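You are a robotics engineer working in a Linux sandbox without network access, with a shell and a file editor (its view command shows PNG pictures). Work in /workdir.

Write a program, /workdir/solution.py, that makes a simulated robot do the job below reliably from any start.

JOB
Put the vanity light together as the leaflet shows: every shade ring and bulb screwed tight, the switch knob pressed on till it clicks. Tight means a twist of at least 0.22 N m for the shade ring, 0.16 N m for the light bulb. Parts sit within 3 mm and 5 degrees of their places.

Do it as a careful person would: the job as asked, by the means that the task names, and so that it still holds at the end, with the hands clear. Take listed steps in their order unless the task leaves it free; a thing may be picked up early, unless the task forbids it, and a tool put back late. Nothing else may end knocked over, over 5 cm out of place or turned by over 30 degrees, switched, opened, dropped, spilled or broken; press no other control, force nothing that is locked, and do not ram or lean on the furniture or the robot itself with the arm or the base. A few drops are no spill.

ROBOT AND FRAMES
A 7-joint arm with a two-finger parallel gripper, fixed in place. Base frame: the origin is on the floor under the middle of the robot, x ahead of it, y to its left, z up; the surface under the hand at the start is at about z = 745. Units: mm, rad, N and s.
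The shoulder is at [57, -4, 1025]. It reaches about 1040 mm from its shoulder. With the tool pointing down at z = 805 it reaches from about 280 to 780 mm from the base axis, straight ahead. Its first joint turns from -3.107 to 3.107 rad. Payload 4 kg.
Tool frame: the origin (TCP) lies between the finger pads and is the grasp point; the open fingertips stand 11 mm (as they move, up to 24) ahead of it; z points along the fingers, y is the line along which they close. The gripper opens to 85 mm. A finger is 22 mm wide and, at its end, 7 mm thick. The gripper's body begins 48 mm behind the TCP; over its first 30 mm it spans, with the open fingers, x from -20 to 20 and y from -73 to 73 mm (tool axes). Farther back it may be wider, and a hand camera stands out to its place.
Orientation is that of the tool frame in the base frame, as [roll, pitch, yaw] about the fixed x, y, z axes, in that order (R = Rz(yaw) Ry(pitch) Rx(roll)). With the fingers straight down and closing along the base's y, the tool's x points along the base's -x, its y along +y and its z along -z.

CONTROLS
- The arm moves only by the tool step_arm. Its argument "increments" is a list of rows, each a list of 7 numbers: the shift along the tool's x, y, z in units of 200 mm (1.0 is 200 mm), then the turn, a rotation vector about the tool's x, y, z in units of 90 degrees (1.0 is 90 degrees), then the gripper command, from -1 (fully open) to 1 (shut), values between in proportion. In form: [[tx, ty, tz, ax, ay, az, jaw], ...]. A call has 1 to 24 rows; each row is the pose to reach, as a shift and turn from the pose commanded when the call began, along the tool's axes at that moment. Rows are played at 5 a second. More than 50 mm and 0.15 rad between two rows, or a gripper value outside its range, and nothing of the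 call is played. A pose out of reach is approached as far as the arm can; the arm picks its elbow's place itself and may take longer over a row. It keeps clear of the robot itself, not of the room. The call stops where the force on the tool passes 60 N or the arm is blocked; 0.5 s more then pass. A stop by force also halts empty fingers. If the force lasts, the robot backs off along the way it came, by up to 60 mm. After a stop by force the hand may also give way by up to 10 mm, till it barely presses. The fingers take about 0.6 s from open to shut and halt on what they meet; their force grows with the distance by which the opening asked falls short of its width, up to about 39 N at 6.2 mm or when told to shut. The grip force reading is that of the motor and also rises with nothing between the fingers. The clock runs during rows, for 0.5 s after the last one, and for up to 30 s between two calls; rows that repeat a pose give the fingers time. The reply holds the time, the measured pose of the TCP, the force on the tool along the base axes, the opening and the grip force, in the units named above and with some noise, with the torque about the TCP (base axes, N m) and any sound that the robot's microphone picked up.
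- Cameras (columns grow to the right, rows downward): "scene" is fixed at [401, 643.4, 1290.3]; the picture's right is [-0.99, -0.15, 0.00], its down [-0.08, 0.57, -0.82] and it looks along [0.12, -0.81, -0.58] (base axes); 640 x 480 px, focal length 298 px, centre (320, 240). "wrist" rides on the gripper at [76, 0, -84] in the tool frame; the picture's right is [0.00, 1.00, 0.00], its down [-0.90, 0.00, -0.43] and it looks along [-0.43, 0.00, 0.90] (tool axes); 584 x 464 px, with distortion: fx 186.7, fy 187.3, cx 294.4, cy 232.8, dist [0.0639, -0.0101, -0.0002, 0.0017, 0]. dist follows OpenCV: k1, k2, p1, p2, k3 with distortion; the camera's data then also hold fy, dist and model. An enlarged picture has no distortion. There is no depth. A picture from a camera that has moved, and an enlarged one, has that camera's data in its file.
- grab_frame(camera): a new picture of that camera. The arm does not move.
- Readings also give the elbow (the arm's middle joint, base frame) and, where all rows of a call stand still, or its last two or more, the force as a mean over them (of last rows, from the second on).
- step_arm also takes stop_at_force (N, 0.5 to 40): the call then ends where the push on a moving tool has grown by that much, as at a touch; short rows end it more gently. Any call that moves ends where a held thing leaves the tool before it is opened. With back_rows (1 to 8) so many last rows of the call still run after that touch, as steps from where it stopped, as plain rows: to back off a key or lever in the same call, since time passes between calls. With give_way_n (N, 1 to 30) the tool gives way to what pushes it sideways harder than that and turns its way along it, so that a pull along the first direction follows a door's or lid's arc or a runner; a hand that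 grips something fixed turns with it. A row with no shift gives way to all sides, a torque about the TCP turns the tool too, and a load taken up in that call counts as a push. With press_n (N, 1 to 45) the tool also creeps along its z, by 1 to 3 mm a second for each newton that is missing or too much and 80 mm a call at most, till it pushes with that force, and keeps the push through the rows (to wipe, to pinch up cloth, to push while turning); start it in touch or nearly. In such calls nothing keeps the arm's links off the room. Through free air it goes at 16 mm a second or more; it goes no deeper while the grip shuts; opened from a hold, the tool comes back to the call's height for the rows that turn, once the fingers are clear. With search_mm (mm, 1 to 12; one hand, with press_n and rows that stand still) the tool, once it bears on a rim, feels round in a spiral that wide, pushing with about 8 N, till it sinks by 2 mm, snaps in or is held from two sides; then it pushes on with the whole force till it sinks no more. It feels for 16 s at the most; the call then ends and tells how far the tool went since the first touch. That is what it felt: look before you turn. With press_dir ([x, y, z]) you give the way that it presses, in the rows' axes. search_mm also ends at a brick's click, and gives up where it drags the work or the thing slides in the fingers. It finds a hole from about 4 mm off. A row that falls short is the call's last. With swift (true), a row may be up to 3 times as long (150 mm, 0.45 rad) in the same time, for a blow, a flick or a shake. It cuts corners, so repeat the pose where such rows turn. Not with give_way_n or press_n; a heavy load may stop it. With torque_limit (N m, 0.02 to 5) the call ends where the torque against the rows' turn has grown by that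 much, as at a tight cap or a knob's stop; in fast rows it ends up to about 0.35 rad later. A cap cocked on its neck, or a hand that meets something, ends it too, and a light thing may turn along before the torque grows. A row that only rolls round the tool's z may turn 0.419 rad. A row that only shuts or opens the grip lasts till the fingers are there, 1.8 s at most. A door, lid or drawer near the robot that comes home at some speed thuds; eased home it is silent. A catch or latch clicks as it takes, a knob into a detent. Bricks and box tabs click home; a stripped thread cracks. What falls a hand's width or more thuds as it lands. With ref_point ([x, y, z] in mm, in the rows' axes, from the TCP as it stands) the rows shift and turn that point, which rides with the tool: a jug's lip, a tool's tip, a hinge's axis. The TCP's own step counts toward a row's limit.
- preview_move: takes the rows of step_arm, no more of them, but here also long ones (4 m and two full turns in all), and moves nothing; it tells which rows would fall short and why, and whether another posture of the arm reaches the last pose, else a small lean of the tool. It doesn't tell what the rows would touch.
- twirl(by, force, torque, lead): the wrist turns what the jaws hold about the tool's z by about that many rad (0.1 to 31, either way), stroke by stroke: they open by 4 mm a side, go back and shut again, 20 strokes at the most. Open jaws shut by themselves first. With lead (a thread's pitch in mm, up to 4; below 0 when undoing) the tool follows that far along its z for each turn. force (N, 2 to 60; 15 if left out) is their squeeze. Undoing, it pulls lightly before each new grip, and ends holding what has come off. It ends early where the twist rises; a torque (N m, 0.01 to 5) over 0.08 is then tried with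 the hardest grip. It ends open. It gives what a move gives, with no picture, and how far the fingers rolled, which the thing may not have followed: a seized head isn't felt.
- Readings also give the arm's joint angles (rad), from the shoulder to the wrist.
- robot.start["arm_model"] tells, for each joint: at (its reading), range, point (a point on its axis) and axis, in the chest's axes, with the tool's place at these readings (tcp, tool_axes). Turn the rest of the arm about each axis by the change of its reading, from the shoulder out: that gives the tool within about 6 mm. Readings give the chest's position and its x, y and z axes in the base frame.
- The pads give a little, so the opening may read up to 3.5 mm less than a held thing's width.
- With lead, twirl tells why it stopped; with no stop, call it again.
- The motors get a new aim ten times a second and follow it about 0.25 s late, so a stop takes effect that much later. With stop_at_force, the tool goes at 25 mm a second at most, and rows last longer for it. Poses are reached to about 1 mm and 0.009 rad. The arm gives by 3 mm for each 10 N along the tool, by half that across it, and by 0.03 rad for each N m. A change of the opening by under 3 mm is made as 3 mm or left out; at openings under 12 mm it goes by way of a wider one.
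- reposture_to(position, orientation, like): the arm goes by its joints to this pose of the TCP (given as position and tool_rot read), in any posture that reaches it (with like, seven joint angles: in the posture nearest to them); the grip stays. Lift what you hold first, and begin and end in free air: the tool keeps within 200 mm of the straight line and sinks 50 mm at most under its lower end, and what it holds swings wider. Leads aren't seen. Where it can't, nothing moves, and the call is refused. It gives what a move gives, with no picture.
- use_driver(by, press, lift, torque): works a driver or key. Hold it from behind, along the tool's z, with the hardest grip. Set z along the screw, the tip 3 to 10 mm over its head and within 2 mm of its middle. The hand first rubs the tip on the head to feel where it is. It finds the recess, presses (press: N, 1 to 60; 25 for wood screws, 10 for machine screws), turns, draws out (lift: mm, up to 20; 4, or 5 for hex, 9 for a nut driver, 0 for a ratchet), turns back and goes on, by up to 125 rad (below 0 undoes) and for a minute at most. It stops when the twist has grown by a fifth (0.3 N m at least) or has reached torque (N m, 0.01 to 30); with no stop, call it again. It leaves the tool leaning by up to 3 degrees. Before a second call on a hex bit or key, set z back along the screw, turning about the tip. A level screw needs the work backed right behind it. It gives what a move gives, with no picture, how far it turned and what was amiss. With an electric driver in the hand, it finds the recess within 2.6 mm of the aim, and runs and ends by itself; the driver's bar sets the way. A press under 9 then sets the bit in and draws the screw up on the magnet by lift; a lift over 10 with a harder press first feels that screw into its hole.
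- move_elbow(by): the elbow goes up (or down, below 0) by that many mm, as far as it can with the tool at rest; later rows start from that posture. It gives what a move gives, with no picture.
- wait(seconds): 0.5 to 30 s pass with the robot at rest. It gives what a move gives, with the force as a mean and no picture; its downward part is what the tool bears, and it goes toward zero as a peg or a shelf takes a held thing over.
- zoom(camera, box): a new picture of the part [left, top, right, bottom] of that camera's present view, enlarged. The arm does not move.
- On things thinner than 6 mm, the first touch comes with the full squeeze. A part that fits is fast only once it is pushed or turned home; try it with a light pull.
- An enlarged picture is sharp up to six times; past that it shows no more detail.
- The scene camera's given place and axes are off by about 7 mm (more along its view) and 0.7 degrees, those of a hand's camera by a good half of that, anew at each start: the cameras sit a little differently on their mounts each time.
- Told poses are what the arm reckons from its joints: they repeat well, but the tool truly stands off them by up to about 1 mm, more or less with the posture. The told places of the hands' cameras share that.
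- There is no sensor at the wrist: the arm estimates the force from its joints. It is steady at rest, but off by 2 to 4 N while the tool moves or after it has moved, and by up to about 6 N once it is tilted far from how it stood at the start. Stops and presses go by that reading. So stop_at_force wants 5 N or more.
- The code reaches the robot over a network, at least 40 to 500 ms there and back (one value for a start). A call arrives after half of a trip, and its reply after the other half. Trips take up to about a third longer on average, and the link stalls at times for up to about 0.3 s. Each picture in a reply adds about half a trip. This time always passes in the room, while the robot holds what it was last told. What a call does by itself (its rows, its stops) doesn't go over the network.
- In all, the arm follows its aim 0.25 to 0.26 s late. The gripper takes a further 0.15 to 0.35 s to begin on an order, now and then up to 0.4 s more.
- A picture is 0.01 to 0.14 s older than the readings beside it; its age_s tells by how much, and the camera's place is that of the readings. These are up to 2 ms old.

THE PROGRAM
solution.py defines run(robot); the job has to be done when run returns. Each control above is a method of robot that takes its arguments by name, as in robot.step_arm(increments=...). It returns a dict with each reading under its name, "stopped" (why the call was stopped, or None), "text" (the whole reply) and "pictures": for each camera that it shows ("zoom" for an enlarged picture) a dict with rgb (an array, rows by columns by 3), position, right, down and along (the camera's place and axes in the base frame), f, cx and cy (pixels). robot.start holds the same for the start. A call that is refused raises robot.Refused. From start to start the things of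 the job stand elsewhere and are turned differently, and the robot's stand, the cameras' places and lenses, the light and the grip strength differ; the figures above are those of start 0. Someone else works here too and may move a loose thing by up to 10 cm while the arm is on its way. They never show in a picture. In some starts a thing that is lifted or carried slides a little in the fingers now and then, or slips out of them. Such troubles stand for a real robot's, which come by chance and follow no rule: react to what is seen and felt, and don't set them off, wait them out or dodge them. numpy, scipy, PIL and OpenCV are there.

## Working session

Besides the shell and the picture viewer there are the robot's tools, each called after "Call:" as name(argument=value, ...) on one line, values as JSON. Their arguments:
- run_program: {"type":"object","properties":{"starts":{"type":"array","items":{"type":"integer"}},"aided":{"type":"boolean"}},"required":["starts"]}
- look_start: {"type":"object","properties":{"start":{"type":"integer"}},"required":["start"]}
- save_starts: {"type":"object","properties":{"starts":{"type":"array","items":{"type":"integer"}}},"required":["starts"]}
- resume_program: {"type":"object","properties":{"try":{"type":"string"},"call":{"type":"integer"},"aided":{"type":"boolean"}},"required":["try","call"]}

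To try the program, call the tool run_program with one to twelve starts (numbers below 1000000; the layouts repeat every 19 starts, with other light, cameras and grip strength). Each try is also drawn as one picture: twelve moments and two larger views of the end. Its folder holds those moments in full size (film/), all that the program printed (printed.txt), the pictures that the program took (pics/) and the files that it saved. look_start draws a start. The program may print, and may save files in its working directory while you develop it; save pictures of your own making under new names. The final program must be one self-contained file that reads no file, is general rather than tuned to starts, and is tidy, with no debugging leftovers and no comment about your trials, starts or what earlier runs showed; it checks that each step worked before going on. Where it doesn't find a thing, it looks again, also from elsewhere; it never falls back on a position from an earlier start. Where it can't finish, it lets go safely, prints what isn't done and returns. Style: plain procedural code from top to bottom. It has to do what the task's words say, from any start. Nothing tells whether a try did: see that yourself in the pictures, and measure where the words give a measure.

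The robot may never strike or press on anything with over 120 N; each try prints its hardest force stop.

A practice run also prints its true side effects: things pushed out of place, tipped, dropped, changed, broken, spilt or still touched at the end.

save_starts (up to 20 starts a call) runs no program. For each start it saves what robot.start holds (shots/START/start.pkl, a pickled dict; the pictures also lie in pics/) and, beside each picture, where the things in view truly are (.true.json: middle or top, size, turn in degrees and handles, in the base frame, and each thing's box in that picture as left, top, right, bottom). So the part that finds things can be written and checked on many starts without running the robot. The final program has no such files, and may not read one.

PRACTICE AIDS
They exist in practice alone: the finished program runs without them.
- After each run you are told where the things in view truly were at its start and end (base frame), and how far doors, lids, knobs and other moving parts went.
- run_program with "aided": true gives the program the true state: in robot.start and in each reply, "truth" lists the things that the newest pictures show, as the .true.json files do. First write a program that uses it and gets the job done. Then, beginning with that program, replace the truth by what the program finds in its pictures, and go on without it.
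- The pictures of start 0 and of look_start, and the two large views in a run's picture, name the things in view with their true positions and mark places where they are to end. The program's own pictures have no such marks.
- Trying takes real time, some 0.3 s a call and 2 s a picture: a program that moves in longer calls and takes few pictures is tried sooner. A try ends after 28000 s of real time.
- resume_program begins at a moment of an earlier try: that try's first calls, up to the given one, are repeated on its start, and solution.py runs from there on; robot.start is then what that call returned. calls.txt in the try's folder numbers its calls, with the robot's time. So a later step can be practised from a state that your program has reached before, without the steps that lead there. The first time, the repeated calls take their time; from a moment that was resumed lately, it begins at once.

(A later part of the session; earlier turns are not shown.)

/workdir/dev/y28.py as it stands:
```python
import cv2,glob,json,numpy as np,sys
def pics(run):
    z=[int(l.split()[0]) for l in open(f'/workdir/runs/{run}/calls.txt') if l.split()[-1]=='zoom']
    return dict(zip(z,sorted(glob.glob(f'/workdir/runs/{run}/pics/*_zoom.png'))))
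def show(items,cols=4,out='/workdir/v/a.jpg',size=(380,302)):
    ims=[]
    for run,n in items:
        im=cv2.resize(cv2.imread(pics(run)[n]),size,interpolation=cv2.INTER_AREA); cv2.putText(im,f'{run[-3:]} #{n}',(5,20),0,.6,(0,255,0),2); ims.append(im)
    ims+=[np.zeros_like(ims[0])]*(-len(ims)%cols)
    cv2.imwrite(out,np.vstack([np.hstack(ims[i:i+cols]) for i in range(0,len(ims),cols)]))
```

View /workdir/v/a.jpg

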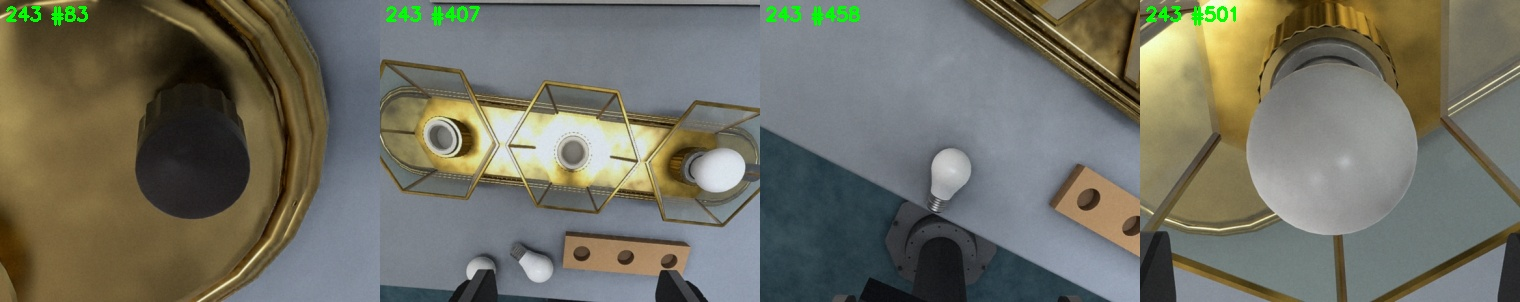

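Call:
run_program(starts=[1250,1251,1252,1253,1254,1255,1256,1257,1258,1259])

```text
start 1250: the program ran to its end; ended at 1399 s after 515 calls; force stops 0; side effects: none; picture: runs/047_start1250/film.png
truly, at the start (base frame, mm): lamp bar middle [615.0, 170.0, 781.0], turned -90.0 degrees; glass shade middle [726.0, 642.0, 775.0], turned 143.0 degrees; glass shade middle [470.0, 454.0, 775.0], turned -82.0 degrees; glass shade middle [419.0, -167.0, 775.0], turned -92.0 degrees; shade ring middle [484.0, 262.0, 760.0], turned 47.0 degrees; light bulb middle [713.0, 185.0, 765.0], turned 161.0 degrees; shade ring middle [384.0, 115.0, 760.0], turned -56.0 degrees; light bulb middle [728.0, -149.0, 765.0], turned 173.0 degrees; shade ring middle [387.0, -3.0, 760.0], turned -120.0 degrees; light bulb middle [489.0, 3.0, 790.0], turned -91.0 degrees; switch knob middle [624.0, -178.0, 756.0], turned -171.0 degrees; bulb holder middle [489.0, 78.0, 756.0], turned -91.0 degrees
truly, at the end (base frame, mm): lamp bar middle [615.0, 170.0, 781.0], turned -90.0 degrees; glass shade middle [615.0, 169.0, 809.0], turned 90.0 degrees; glass shade middle [615.0, 330.0, 809.0], turned -90.0 degrees; glass shade middle [613.0, 9.0, 809.0], turned -90.0 degrees; shade ring middle [615.0, 330.0, 797.0], turned 59.0 degrees; light bulb middle [615.0, 330.0, 835.0], turned -162.0 degrees; shade ring middle [615.0, 170.0, 797.0], turned -57.0 degrees; light bulb middle [615.0, 170.0, 835.0], turned -75.0 degrees; shade ring middle [614.0, 10.0, 797.0], turned -111.0 degrees; light bulb middle [614.0, 10.0, 835.0], turned -90.0 degrees; switch knob middle [614.0, -82.0, 783.0], turned -157.0 degrees; bulb holder middle [489.0, 78.0, 756.0], turned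 -91.0 degrees
Tightened a ring to 0.41 N m.
Tightened a ring to 0.44 N m.
Tightened a ring to 0.34 N m.
Tightened a bulb to 0.71 N m.
Tightened a bulb to 0.47 N m.
Tightened a bulb to 0.56 N m.
The vanity light is assembled.

start 1251: the program ran to its end; ended at 1490 s after 511 calls; force stops 0; side effects: none; picture: runs/047_start1251/film.png
truly, at the start (base frame, mm): lamp bar middle [565.0, 170.0, 781.0], turned -90.0 degrees; glass shade middle [794.0, 601.0, 775.0], turned 29.0 degrees; glass shade middle [527.0, 597.0, 775.0], turned -103.0 degrees; glass shade middle [375.0, -191.0, 775.0], turned 58.0 degrees; shade ring middle [418.0, 432.0, 760.0], turned 89.0 degrees; light bulb middle [357.0, 27.0, 765.0], turned 35.0 degrees; shade ring middle [433.0, 240.0, 760.0], turned -5.0 degrees; light bulb middle [690.0, 145.0, 765.0], turned -12.0 degrees; shade ring middle [405.0, 360.0, 760.0], turned 82.0 degrees; light bulb middle [776.0, -50.0, 765.0], turned -41.0 degrees; switch knob middle [672.0, -273.0, 756.0], turned 101.0 degrees; bulb holder middle [410.0, 40.0, 756.0], turned -90.0 degrees
truly, at the end (base frame, mm): lamp bar middle [564.0, 171.0, 781.0], turned -90.0 degrees; glass shade middle [565.0, 170.0, 809.0], turned -30.0 degrees; glass shade middle [564.0, 331.0, 809.0], turned -150.0 degrees; glass shade middle [564.0, 11.0, 809.0], turned 90.0 degrees; shade ring middle [564.0, 171.0, 797.0], turned 40.0 degrees; light bulb middle [564.0, 331.0, 835.0], turned 111.0 degrees; shade ring middle [564.0, 11.0, 797.0], turned -41.0 degrees; light bulb middle [564.0, 11.0, 835.0], turned 105.0 degrees; shade ring middle [564.0, 331.0, 797.0], turned 74.0 degrees; light bulb middle [564.0, 171.0, 835.0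], turned 150.0 degrees; switch knob middle [564.0, -81.0, 783.0], turned 115.0 degrees; bulb holder middle [410.0, 40.0, 756.0], turned -90.0 degrees; leaflet middle [825.0, 266.0, 878.0], turned -93.0 degrees
Tightened a ring to 0.47 N m.
Tightened a ring to 0.69 N m.
Tightened a ring to 0.61 N m.
Tightened a bulb to 1.15 N m.
Tightened a bulb to 1.02 N m.
Tightened a bulb to 1.06 N m.
The vanity light is assembled.

start 1252: the program ran to its end; ended at 1337 s after 464 calls; force stops 0; side effects: none; picture: runs/047_start1252/film.png
truly, at the start (base frame, mm): lamp bar middle [657.0, 129.0, 781.0], turned -85.0 degrees; glass shade middle [809.0, 507.0, 775.0], turned -2.0 degrees; glass shade middle [566.0, 571.0, 775.0], turned 79.0 degrees; glass shade middle [442.0, -251.0, 775.0], turned 153.0 degrees; shade ring middle [428.0, 419.0, 760.0], turned 148.0 degrees; light bulb middle [384.0, -46.0, 765.0], turned -18.0 degrees; shade ring middle [511.0, 419.0, 760.0], turned -109.0 degrees; light bulb middle [341.0, 80.0, 762.0], turned -149.0 degrees; shade ring middle [518.0, 173.0, 760.0], turned 30.0 degrees; light bulb middle [435.0, 315.0, 765.0], turned -176.0 degrees; switch knob middle [630.0, -287.0, 756.0], turned 28.0 degrees; bulb holder middle [460.0, -10.0, 756.0], turned -90.0 degrees
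truly, at the end (base frame, mm): lamp bar middle [656.0, 129.0, 781.0], turned -85.0 degrees; glass shade middle [657.0, 129.0, 809.0], turned -25.0 degrees; glass shade middle [642.0, 287.0, 809.0], turned 35.0 degrees; glass shade middle [670.0, -31.0, 809.0], turned 155.0 degrees; shade ring middle [642.0, 288.0, 797.0], turned 108.0 degrees; light bulb middle [670.0, -31.0, 835.0], turned -138.0 degrees; shade ring middle [656.0, 129.0, 797.0], turned -147.0 degrees; light bulb middle [656.0, 129.0, 835.0], turned 165.0 degrees; shade ring middle [670.0, -31.0, 797.0], turned 4.0 degrees; light bulb middle [642.0, 288.0, 835.0], turned 161.0 degrees; switch knob middle [678.0, -122.0, 783.0], turned 48.0 degrees; bulb holder middle [460.0, -10.0, 756.0], turned -90.0 degrees; leaflet middle [877.0, 138.0, 878.0], turned -94.0 degrees
Tightened a ring to 0.60 N m.
Tightened a ring to 0.50 N m.
Tightened a ring to 0.65 N m.
Tightened a bulb to 0.75 N m.
Tightened a bulb to 1.03 N m.
Tightened a bulb to 0.82 N m.
The vanity light is assembled.

start 1253: the program ran to its end; ended at 1392 s after 507 calls; force stops 0; side effects: none; picture: runs/047_start1253/film.png
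truly, at the start (base frame, mm): lamp bar middle [565.0, 220.0, 781.0], turned -90.0 degrees; glass shade middle [672.0, 627.0, 775.0], turned 179.0 degrees; glass shade middle [447.0, 665.0, 775.0], turned 159.0 degrees; glass shade middle [384.0, -137.0, 775.0], turned 144.0 degrees; shade ring middle [393.0, 380.0, 760.0], turned 139.0 degrees; light bulb middle [677.0, -86.0, 765.0], turned -144.0 degrees; shade ring middle [351.0, 496.0, 760.0], turned 83.0 degrees; light bulb middle [430.0, 93.0, 765.0], turned -59.0 degrees; shade ring middle [433.0, 276.0, 760.0], turned 154.0 degrees; light bulb middle [700.0, -201.0, 765.0], turned -143.0 degrees; switch knob middle [619.0, -171.0, 756.0], turned 179.0 degrees; bulb holder middle [377.0, 101.0, 756.0], turned -88.0 degrees
truly, at the end (base frame, mm): lamp bar middle [565.0, 220.0, 781.0], turned -90.0 degrees; glass shade middle [565.0, 219.0, 809.0], turned 150.0 degrees; glass shade middle [565.0, 379.0, 809.0], turned 150.0 degrees; glass shade middle [565.0, 60.0, 809.0], turned 151.0 degrees; shade ring middle [565.0, 380.0, 797.0], turned 97.0 degrees; light bulb middle [565.0, 220.0, 835.0], turned -52.0 degrees; shade ring middle [565.0, 60.0, 797.0], turned 9.0 degrees; light bulb middle [565.0, 60.0, 835.0], turned 81.0 degrees; shade ring middle [565.0, 220.0, 797.0], turned 150.0 degrees; light bulb middle [565.0, 380.0, 835.0], turned 147.0 degrees; switch knob middle [565.0, -32.0, 783.0], turned -170.0 degrees; bulb holder middle [377.0, 101.0, 756.0], turned -88.0 degrees
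Tightened a ring to 0.47 N m.
Tightened a ring to 0.57 N m.
Tightened a ring to 0.50 N m.
Tightened a bulb to 0.89 N m.
Tightened a bulb to 0.89 N m.
Tightened a bulb to 0.88 N m.
The vanity light is assembled.

start 1254: the program ran to its end; ended at 1477 s after 518 calls; force stops 0; side effects: none; picture: runs/047_start1254/film.png
truly, at the start (base frame, mm): lamp bar middle [659.0, -98.0, 781.0], turned -85.0 degrees; glass shade middle [840.0, 290.0, 775.0], turned -97.0 degrees; glass shade middle [473.0, 276.0, 775.0], turned -100.0 degrees; glass shade middle [432.0, -459.0, 775.0], turned -116.0 degrees; shade ring middle [508.0, 99.0, 760.0], turned 117.0 degrees; light bulb middle [408.0, -48.0, 765.0], turned 119.0 degrees; shade ring middle [714.0, 250.0, 760.0], turned 103.0 degrees; light bulb middle [400.0, -259.0, 765.0], turned -26.0 degrees; shade ring middle [510.0, -28.0, 760.0], turned 11.0 degrees; light bulb middle [589.0, -509.0, 765.0], turned -137.0 degrees; switch knob middle [654.0, -454.0, 756.0], turned -162.0 degrees; bulb holder middle [460.0, -210.0, 756.0], turned -90.0 degrees; leaflet middle [911.0, -43.0, 878.0], turned -86.0 degrees
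truly, at the end (base frame, mm): lamp bar middle [659.0, -98.0, 781.0], turned -85.0 degrees; glass shade middle [660.0, -98.0, 809.0], turned -85.0 degrees; glass shade middle [644.0, 62.0, 809.0], turned -145.0 degrees; glass shade middle [673.0, -257.0, 809.0], turned -85.0 degrees; shade ring middle [659.0, -98.0, 797.0], turned 85.0 degrees; light bulb middle [645.0, 62.0, 835.0], turned 47.0 degrees; shade ring middle [673.0, -257.0, 797.0], turned 49.0 degrees; light bulb middle [659.0, -98.0, 835.0], turned 110.0 degrees; shade ring middle [645.0, 62.0, 797.0], turned 9.0 degrees; light bulb middle [673.0, -257.0, 835.0], turned -153.0 degrees; switch knob middle [681.0, -349.0, 783.0], turned -157.0 degrees; bulb holder middle [460.0, -210.0, 756.0], turned -90.0 degrees; leaflet middle [911.0, -43.0, 878.0], turned -86.0 degrees
Tightened a ring to 0.66 N m.
Tightened a ring to 0.53 N m.
Tightened a ring to 0.60 N m.
Tightened a bulb to 0.98 N m.
Tightened a bulb to 0.97 N m.
Tightened a bulb to 1.09 N m.
The vanity light is assembled.

start 1255: the program ran to its end; ended at 1457 s after 504 calls; force stops 0; side effects: none; picture: runs/047_start1255/film.png
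truly, at the start (base frame, mm): lamp bar middle [615.0, 270.0, 781.0], turned -90.0 degrees; glass shade middle [801.0, 598.0, 775.0], turned -160.0 degrees; glass shade middle [475.0, 689.0, 775.0], turned -117.0 degrees; glass shade middle [494.0, -131.0, 775.0], turned -99.0 degrees; shade ring middle [384.0, 231.0, 760.0], turned 176.0 degrees; light bulb middle [413.0, 312.0, 765.0], turned -27.0 degrees; shade ring middle [480.0, 430.0, 760.0], turned 82.0 degrees; light bulb middle [380.0, 125.0, 765.0], turned -174.0 degrees; shade ring middle [482.0, 345.0, 760.0], turned 101.0 degrees; light bulb middle [408.0, 63.0, 765.0], turned 21.0 degrees; switch knob middle [728.0, -70.0, 756.0], turned 129.0 degrees; bulb holder middle [460.0, 140.0, 756.0], turned -90.0 degrees; leaflet middle [882.0, 250.0, 878.0], turned -98.0 degrees
truly, at the end (base frame, mm): lamp bar middle [614.0, 269.0, 781.0], turned -90.0 degrees; glass shade middle [614.0, 269.0, 809.0], turned 150.0 degrees; glass shade middle [615.0, 429.0, 809.0], turned -150.0 degrees; glass shade middle [614.0, 109.0, 809.0], turned -90.0 degrees; shade ring middle [614.0, 269.0, 797.0], turned 167.0 degrees; light bulb middle [614.0, 269.0, 835.0], turned -31.0 degrees; shade ring middle [614.0, 109.0, 797.0], turned 26.0 degrees; light bulb middle [614.0, 109.0, 835.0], turned 144.0 degrees; shade ring middle [615.0, 429.0, 797.0], turned 86.0 degrees; light bulb middle [615.0, 429.0, 835.0], turned 123.0 degrees; switch knob middle [614.0, 17.0, 783.0], turned 147.0 degrees; bulb holder middle [460.0, 140.0, 756.0], turned -90.0 degrees
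Tightened a ring to 0.68 N m.
Tightened a ring to 0.81 N m.
Tightened a ring to 0.70 N m.
Tightened a bulb to 1.00 N m.
Tightened a bulb to 0.81 N m.
Tightened a bulb to 0.97 N m.
The vanity light is assembled.

start 1256: the program ran to its end; ended at 1359 s after 485 calls; force stops 0; side effects: none; picture: runs/047_start1256/film.png
truly, at the start (base frame, mm): lamp bar middle [649.0, 172.0, 781.0], turned -91.0 degrees; glass shade middle [620.0, 589.0, 775.0], turned -83.0 degrees; glass shade middle [432.0, 493.0, 775.0], turned 101.0 degrees; glass shade middle [453.0, -214.0, 775.0], turned -88.0 degrees; shade ring middle [476.0, 331.0, 760.0], turned -94.0 degrees; light bulb middle [541.0, 131.0, 765.0], turned 28.0 degrees; shade ring middle [386.0, -29.0, 760.0], turned -23.0 degrees; light bulb middle [646.0, -199.0, 765.0], turned 12.0 degrees; shade ring middle [450.0, 251.0, 760.0], turned 20.0 degrees; light bulb middle [460.0, -35.0, 790.0], turned -90.0 degrees; switch knob middle [568.0, -179.0, 756.0], turned -159.0 degrees; bulb holder middle [460.0, 40.0, 756.0], turned -90.0 degrees
truly, at the end (base frame, mm): lamp bar middle [648.0, 172.0, 781.0], turned -91.0 degrees; glass shade middle [649.0, 172.0, 809.0], turned -151.0 degrees; glass shade middle [652.0, 331.0, 809.0], turned 88.0 degrees; glass shade middle [644.0, 12.0, 809.0], turned -31.0 degrees; shade ring middle [652.0, 332.0, 797.0], turned -148.0 degrees; light bulb middle [652.0, 332.0, 835.0], turned 103.0 degrees; shade ring middle [645.0, 12.0, 797.0], turned -34.0 degrees; light bulb middle [648.0, 172.0, 835.0], turned 95.0 degrees; shade ring middle [648.0, 172.0, 797.0], turned 0.0 degrees; light bulb middle [645.0, 12.0, 835.0], turned -94.0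 degrees; bulb holder middle [460.0, 40.0, 756.0], turned -90.0 degrees
Trouble: the fingers met something on their way to the shade.
Tightened a ring to 0.50 N m.
Tightened a ring to 0.84 N m.
Tightened a ring to 0.81 N m.
Tightened a bulb to 0.92 N m.
Tightened a bulb to 1.03 N m.
Tightened a bulb to 1.08 N m.
The vanity light is assembled.

start 1257: the program ran to its end; ended at 1331 s after 469 calls; force stops 0; side effects: none; picture: runs/047_start1257/film.png
truly, at the start (base frame, mm): lamp bar middle [576.0, 185.0, 781.0], turned -89.0 degrees; glass shade middle [718.0, 594.0, 775.0], turned -17.0 degrees; glass shade middle [493.0, 638.0, 775.0], turned 76.0 degrees; glass shade middle [651.0, -217.0, 775.0], turned -78.0 degrees; shade ring middle [457.0, 231.0, 760.0], turned -9.0 degrees; light bulb middle [321.0, 31.0, 765.0], turned 149.0 degrees; shade ring middle [445.0, 310.0, 760.0], turned 129.0 degrees; light bulb middle [325.0, 142.0, 765.0], turned 157.0 degrees; shade ring middle [366.0, 489.0, 760.0], turned 21.0 degrees; light bulb middle [391.0, -237.0, 765.0], turned -70.0 degrees; switch knob middle [692.0, -43.0, 756.0], turned 59.0 degrees
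truly, at the end (base frame, mm): lamp bar middle [576.0, 185.0, 781.0], turned -89.0 degrees; glass shade middle [577.0, 185.0, 809.0], turned -89.0 degrees; glass shade middle [573.0, 346.0, 809.0], turned 31.0 degrees; glass shade middle [578.0, 25.0, 809.0], turned -29.0 degrees; shade ring middle [578.0, 25.0, 797.0], turned -62.0 degrees; light bulb middle [574.0, 345.0, 835.0], turned 174.0 degrees; shade ring middle [574.0, 345.0, 797.0], turned 117.0 degrees; light bulb middle [576.0, 185.0, 835.0], turned 173.0 degrees; shade ring middle [576.0, 185.0, 797.0], turned -24.0 degrees; light bulb middle [578.0, 25.0, 835.0], turned -7.0 degrees; switch knob middle [580.0, -67.0, 783.0], turned 114.0 degrees; leaflet middle [765.0, 220.0, 878.0], turned -92.0 degrees; bulb holder middle [410.0, 40.0, 756.0], turned -90.0 degrees
Tightened a ring to 0.52 N m.
Tightened a ring to 0.45 N m.
Tightened a ring to 0.43 N m.
Tightened a bulb to 0.74 N m.
Tightened a bulb to 0.80 N m.
Tightened a bulb to 0.76 N m.
The vanity light is assembled.

start 1258: the program ran to its end; ended at 1286 s after 458 calls; force stops 0; side effects: none; picture: runs/047_start1258/film.png
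truly, at the start (base frame, mm): lamp bar middle [627.0, 120.0, 781.0], turned -98.0 degrees; glass shade middle [751.0, 510.0, 775.0], turned 86.0 degrees; glass shade middle [565.0, 620.0, 775.0], turned 179.0 degrees; glass shade middle [508.0, -278.0, 775.0], turned -94.0 degrees; shade ring middle [463.0, 354.0, 760.0], turned 177.0 degrees; light bulb middle [377.0, 102.0, 765.0], turned -7.0 degrees; shade ring middle [397.0, 280.0, 760.0], turned 37.0 degrees; light bulb middle [476.0, 14.0, 790.0], turned -90.0 degrees; shade ring middle [411.0, 195.0, 760.0], turned 27.0 degrees; light bulb middle [400.0, -20.0, 765.0], turned 6.0 degrees; switch knob middle [752.0, -203.0, 756.0], turned 23.0 degrees; bulb holder middle [476.0, 14.0, 756.0], turned -90.0 degrees
truly, at the end (base frame, mm): lamp bar middle [627.0, 119.0, 781.0], turned -98.0 degrees; glass shade middle [627.0, 119.0, 809.0], turned 22.0 degrees; glass shade middle [650.0, 278.0, 809.0], turned 142.0 degrees; glass shade middle [604.0, -39.0, 809.0], turned -39.0 degrees; shade ring middle [650.0, 278.0, 797.0], turned 170.0 degrees; light bulb middle [650.0, 278.0, 835.0], turned 113.0 degrees; shade ring middle [604.0, -39.0, 797.0], turned -14.0 degrees; light bulb middle [604.0, -39.0, 835.0], turned -98.0 degrees; shade ring middle [627.0, 119.0, 797.0], turned 15.0 degrees; light bulb middle [627.0, 119.0, 835.0], turned 110.0 degrees; switch knob middle [591.0, -130.0, 783.0], turned 30.0 degrees; bulb holder middle [476.0, 14.0, 756.0], turned -90.0 degrees; leaflet middle [907.0, 173.0, 878.0], turned -95.0 degrees
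Tightened a ring to 0.63 N m.
Tightened a ring to 0.56 N m.
Tightened a ring to 0.45 N m.
Tightened a bulb to 0.96 N m.
Tightened a bulb to 0.96 N m.
Tightened a bulb to 0.74 N m.
The vanity light is assembled.

start 1259: the program ran to its end; ended at 1449 s after 544 calls; force stops 0; side effects: none; picture: runs/047_start1259/film.png
truly, at the start (base frame, mm): lamp bar middle [615.0, 170.0, 781.0], turned -90.0 degrees; glass shade middle [786.0, 576.0, 775.0], turned -175.0 degrees; glass shade middle [542.0, 583.0, 775.0], turned -86.0 degrees; glass shade middle [487.0, -257.0, 775.0], turned -116.0 degrees; shade ring middle [470.0, 323.0, 760.0], turned 106.0 degrees; light bulb middle [465.0, 193.0, 765.0], turned -73.0 degrees; shade ring middle [376.0, 180.0, 760.0], turned 113.0 degrees; light bulb middle [484.0, 13.0, 790.0], turned -95.0 degrees; shade ring middle [375.0, 47.0, 760.0], turned -163.0 degrees; light bulb middle [388.0, -73.0, 765.0], turned 178.0 degrees; switch knob middle [648.0, -182.0, 756.0], turned -15.0 degrees; bulb holder middle [484.0, 13.0, 756.0], turned -95.0 degrees
truly, at the end (base frame, mm): lamp bar middle [615.0, 170.0, 781.0], turned -90.0 degrees; glass shade middle [616.0, 330.0, 809.0], turned -150.0 degrees; glass shade middle [616.0, 172.0, 809.0], turned -90.0 degrees; glass shade middle [616.0, 10.0, 809.0], turned -90.0 degrees; shade ring middle [615.0, 330.0, 797.0], turned 69.0 degrees; light bulb middle [615.0, 170.0, 835.0], turned 117.0 degrees; shade ring middle [615.0, 170.0, 797.0], turned 103.0 degrees; light bulb middle [615.0, 10.0, 835.0], turned -90.0 degrees; shade ring middle [615.0, 10.0, 797.0], turned -174.0 degrees; light bulb middle [615.0, 330.0, 835.0], turned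 -171.0 degrees; switch knob middle [615.0, -82.0, 783.0], turned -1.0 degrees; bulb holder middle [484.0, 13.0, 756.0], turned -95.0 degrees
Trouble: the fingers did not close on the shade (gap 0.0).
Trouble: a shade is not where it was.
Tightened a ring to 0.75 N m.
Tightened a ring to 0.56 N m.
Tightened a ring to 0.62 N m.
Tightened a bulb to 1.01 N m.
Tightened a bulb to 1.09 N m.
Tightened a bulb to 0.91 N m.
The vanity light is assembled.
```

```bash
cd /workdir; grep zoom runs/047_start1256/calls.txt | awk '{printf "%s:%s ",$1,$2}'; echo; grep zoom runs/047_start1259/calls.txt | awk '{printf "%s:%s ",$1,$2}'
```

```text
4:10.4 6:12.8 8:15.6 10:18.0 12:20.8 14:23.2 16:26.1 18:28.5 20:31.3 22:33.7 26:46.2 27:46.5 30:50.6 31:50.8 35:58.0 38:63.4 41:68.7 46:90.1 49:94.6 54:99.8 62:114.7 63:114.9 72:125.2 84:143.9 87:149.2 92:156.3 97:163.0 105:180.4 106:180.7 115:195.3 118:201.4 121:206.0 126:212.5 134:231.6 137:236.6 142:242.3 150:259.8 151:260.0 160:274.6 163:280.6 168:287.1 173:293.7 181:311.9 182:312.2 191:326.8 194:332.8 197:338.1 202:343.4 210:360.9 211:361.2 220:373.9 244:507.8 247:513.2 250:518.0 255:523.7 263:541.1 264:541.4 273:554.4 291:680.3 294:684.3 297:688.0 302:693.4 310:709.5 311:709.8 320:722.9 340:844.4 343:849.8 346:856.6 351:862.7 359:879.1 360:879.9 369:891.5 387:1018.6 390:1023.2 393:1028.6 398:1036.7 407:1056.2 408:1056.9 417:1071.2 435:1189.1 438:1193.7 441:1196.5 446:1203.4 455:1222.9 456:1223.7 465:1237.9 483:1355.0 
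4:10.3 6:12.8 8:15.6 10:18.0 12:20.8 14:23.2 16:26.0 18:28.4 20:31.2 22:33.6 25:44.3 26:44.5 29:48.7 30:48.9 34:56.1 37:61.5 40:66.9 45:88.7 50:95.6 55:101.1 63:116.0 64:116.2 73:126.8 85:145.5 88:151.9 94:163.7 119:209.7 124:216.9 129:222.2 137:239.7 138:240.0 147:254.2 150:260.5 153:265.0 158:271.4 167:293.3 170:297.8 176:304.2 178:306.7 180:309.5 182:311.9 184:314.7 186:317.1 188:319.9 190:322.3 192:325.1 194:327.6 200:345.2 203:349.7 208:356.3 216:373.6 217:373.9 226:389.6 229:397.3 232:401.8 237:408.5 245:426.6 246:426.9 255:441.4 258:446.3 261:450.8 266:456.3 274:472.4 275:472.6 284:485.2 302:611.5 305:615.8 308:619.8 313:625.3 321:642.6 322:642.9 331:656.0 349:773.9 352:779.3 355:782.9 360:788.6 368:805.5 369:805.8 378:819.0 399:942.3 402:947.7 405:954.3 410:960.8 418:976.9 419:977.7 428:989.2 446:1106.5 449:1112.3 452:1116.8 457:1123.8 466:1143.7 467:1144.5 476:1159.0 494:1276.4 497:1281.0 500:1285.9 505:1293.9 514:1313.6 515:1314.4 524:1328.7 542:1446.0 
```

View /workdir/runs/047_start1256/film.png

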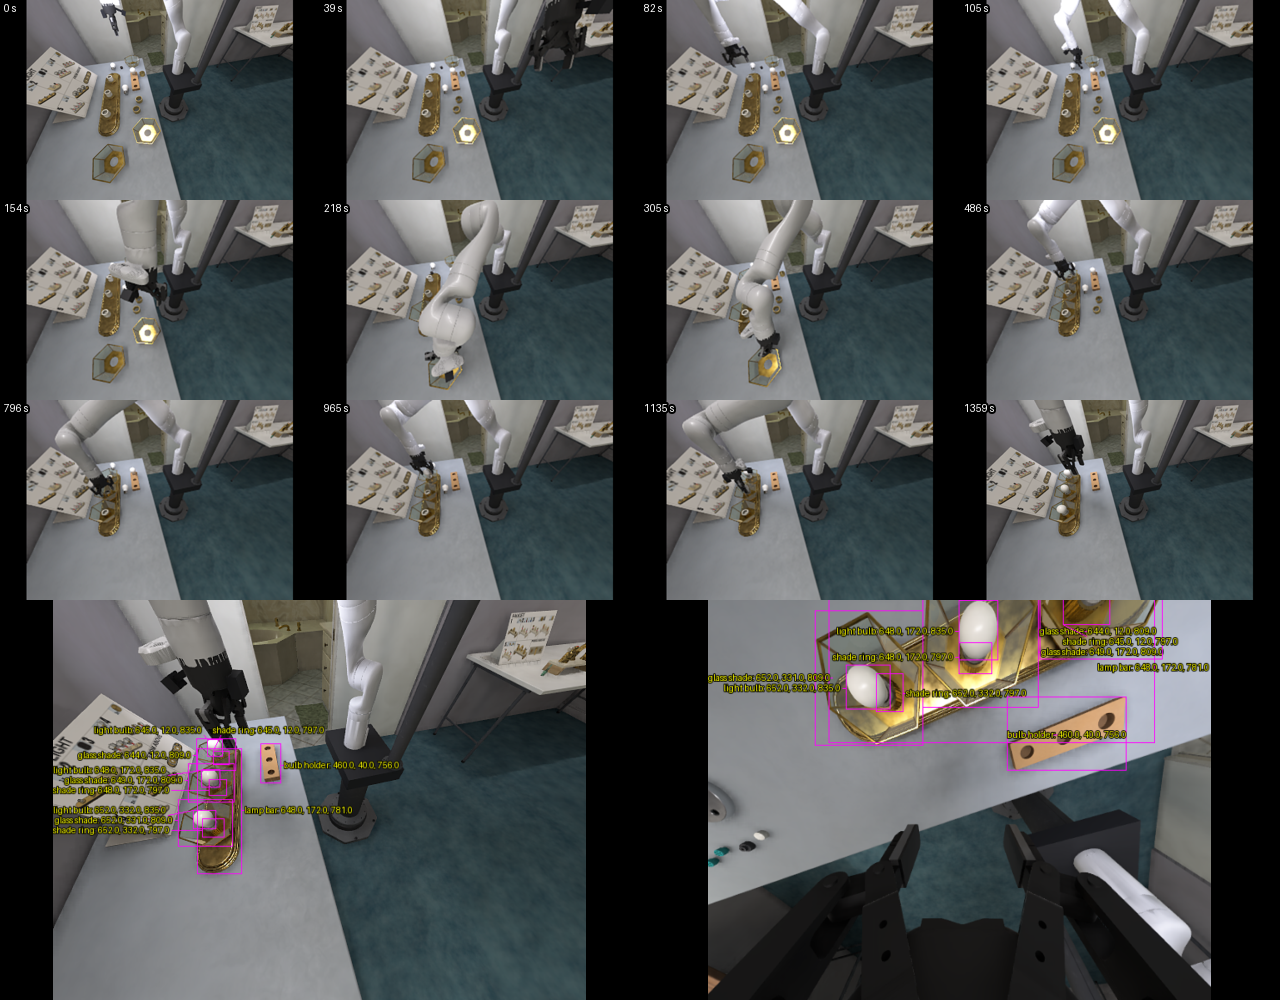

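```bash
cd /workdir && for s in 1241 1245 1248 1249; do echo $s; grep zoom runs/046_start$s/calls.txt | awk '{printf "%s ",$1}'; echo; done; python3 - <<'E'
exec(open('dev/y28.py').read())
r='047_start1256'; q='047_start1259'
show([(r,84),(r,438),(r,126),(r,137),(r,142),(q,153),(q,158),(q,170),(q,203),(q,208)],cols=5,size=(320,254))
E
```

```text
1241
4 6 8 10 12 14 16 18 20 22 26 27 30 31 35 38 41 47 49 51 53 55 57 59 61 63 65 71 76 81 90 95 100 108 109 118 130 133 138 143 151 152 161 164 167 172 180 181 191 194 197 202 210 211 220 223 226 231 239 240 249 269 272 275 280 288 289 298 316 319 322 327 335 336 345 363 366 369 374 383 384 393 411 414 417 422 431 432 441 459 462 465 470 483 486 491 500 501 510 528 
1245
4 6 8 10 12 14 16 18 20 22 26 27 30 31 34 37 40 45 50 55 63 64 73 85 90 93 98 106 107 116 119 124 129 137 138 147 150 153 158 167 168 177 180 183 188 199 202 205 210 218 219 228 246 249 252 257 265 266 275 295 298 301 306 314 315 324 344 347 350 355 363 364 373 391 394 397 402 410 411 420 438 441 444 450 465 470 475 484 485 494 512 
1248
4 6 8 10 12 14 16 18 20 22 26 27 30 31 35 38 41 46 49 54 62 63 72 83 88 93 98 106 107 116 119 122 127 135 136 145 148 151 156 164 165 174 177 180 185 193 194 203 221 224 227 232 241 244 249 257 258 267 295 298 301 306 314 315 324 347 350 353 358 366 367 376 394 397 400 406 414 415 424 442 445 448 454 463 464 473 491 
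1249
4 6 8 10 12 14 16 18 20 22 26 27 30 31 35 38 41 46 49 54 62 63 72 83 88 91 96 104 105 114 117 122 127 135 136 145 148 151 156 165 166 175 178 181 186 194 195 204 222 225 228 233 241 242 251 271 274 277 282 291 294 299 307 308 317 335 338 341 346 354 355 364 382 385 388 393 402 403 412 430 433 436 442 489 490 500 518 
```

View /workdir/v/a.jpg

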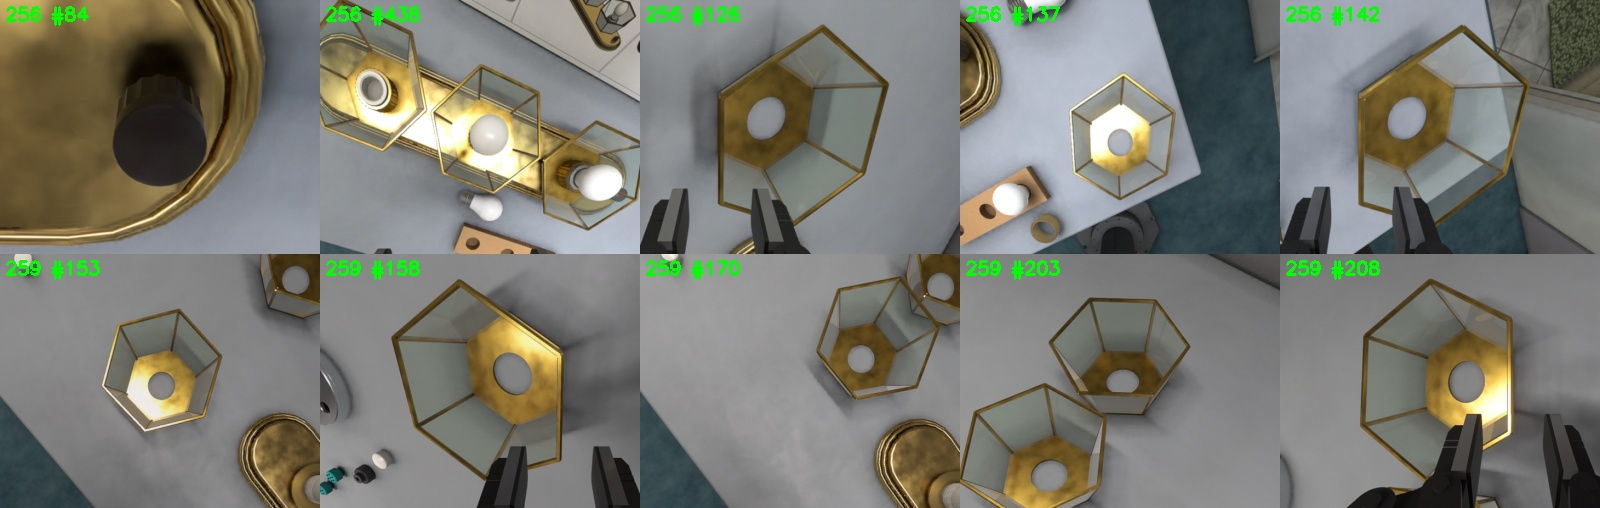

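```bash
cd /workdir && python3 - <<'E'
exec(open('dev/y28.py').read())
a,b,c,d=['046_start%d'%n for n in (1241,1248,1249,1245)]
show([(a,76),(a,95),(b,227),(b,244),(c,277),(c,294),(d,183),(d,199)],cols=4,size=(360,285))
E
cmp solution.py dev/final_v3.py && cmp solution.py runs/047_start1259/solution.py && echo identical; grep -nE "log\(|open\(|pickle|truth|import " solution.py; grep -niE "#.*(start|trial|run [0-9]|earlier)" solution.py
```

```text
identical
6:from functools import lru_cache
7:from itertools import combinations, product
8:from types import SimpleNamespace
10:import cv2
11:import numpy as np
12:from numpy import pi, radians
13:from numpy.linalg import inv, norm
14:from scipy.optimize import least_squares
15:from scipy.spatial import ConvexHull, KDTree
16:from scipy.spatial.transform import Rotation
```

View /workdir/v/a.jpg

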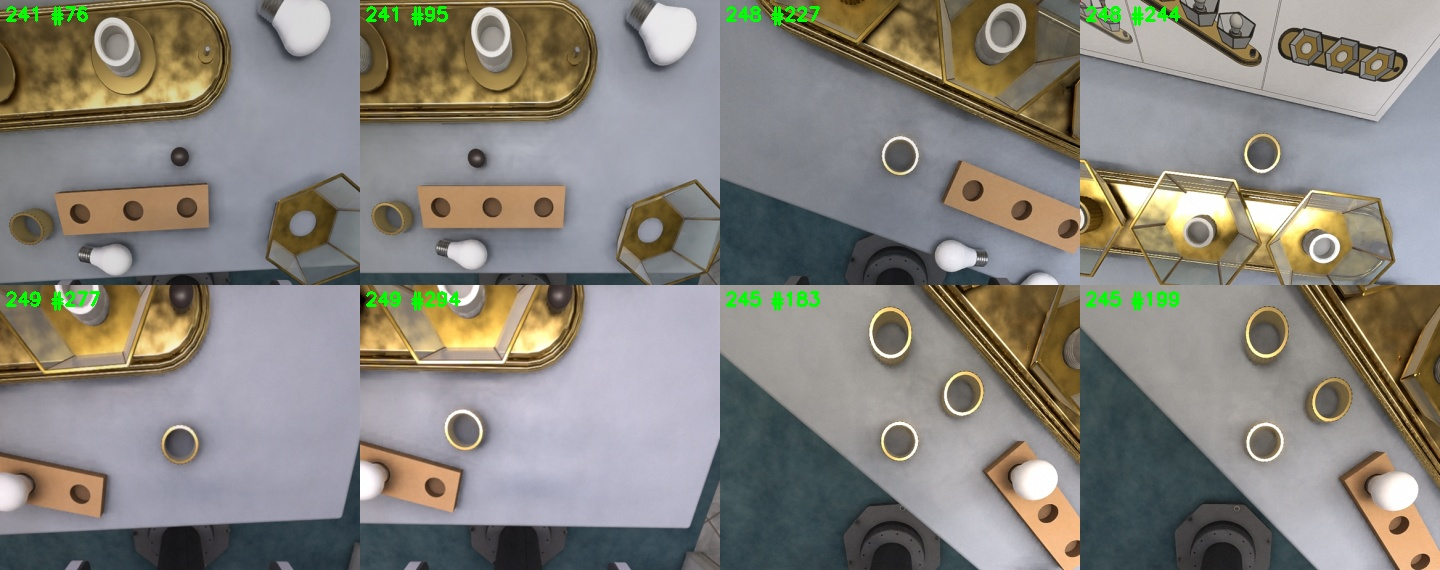

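```bash
cd /workdir && python3 - <<'E'
exec(open('dev/y28.py').read())
b='046_start1248'
show([(b,227),(b,301),(b,306)],cols=3,size=(360,285))
E
```

```text
(no output)
```

View /workdir/v/a.jpg

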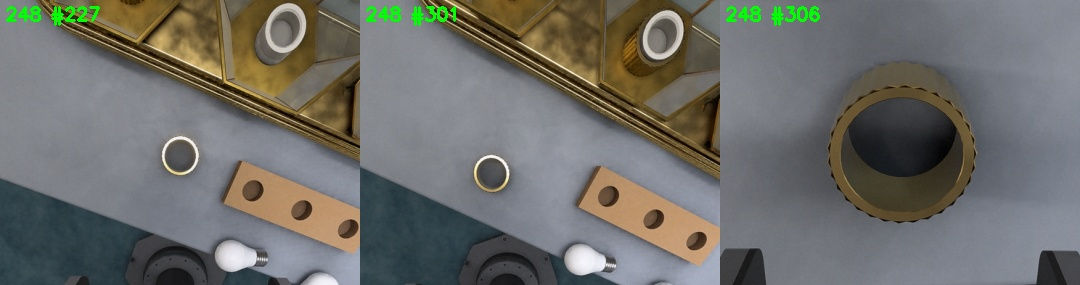

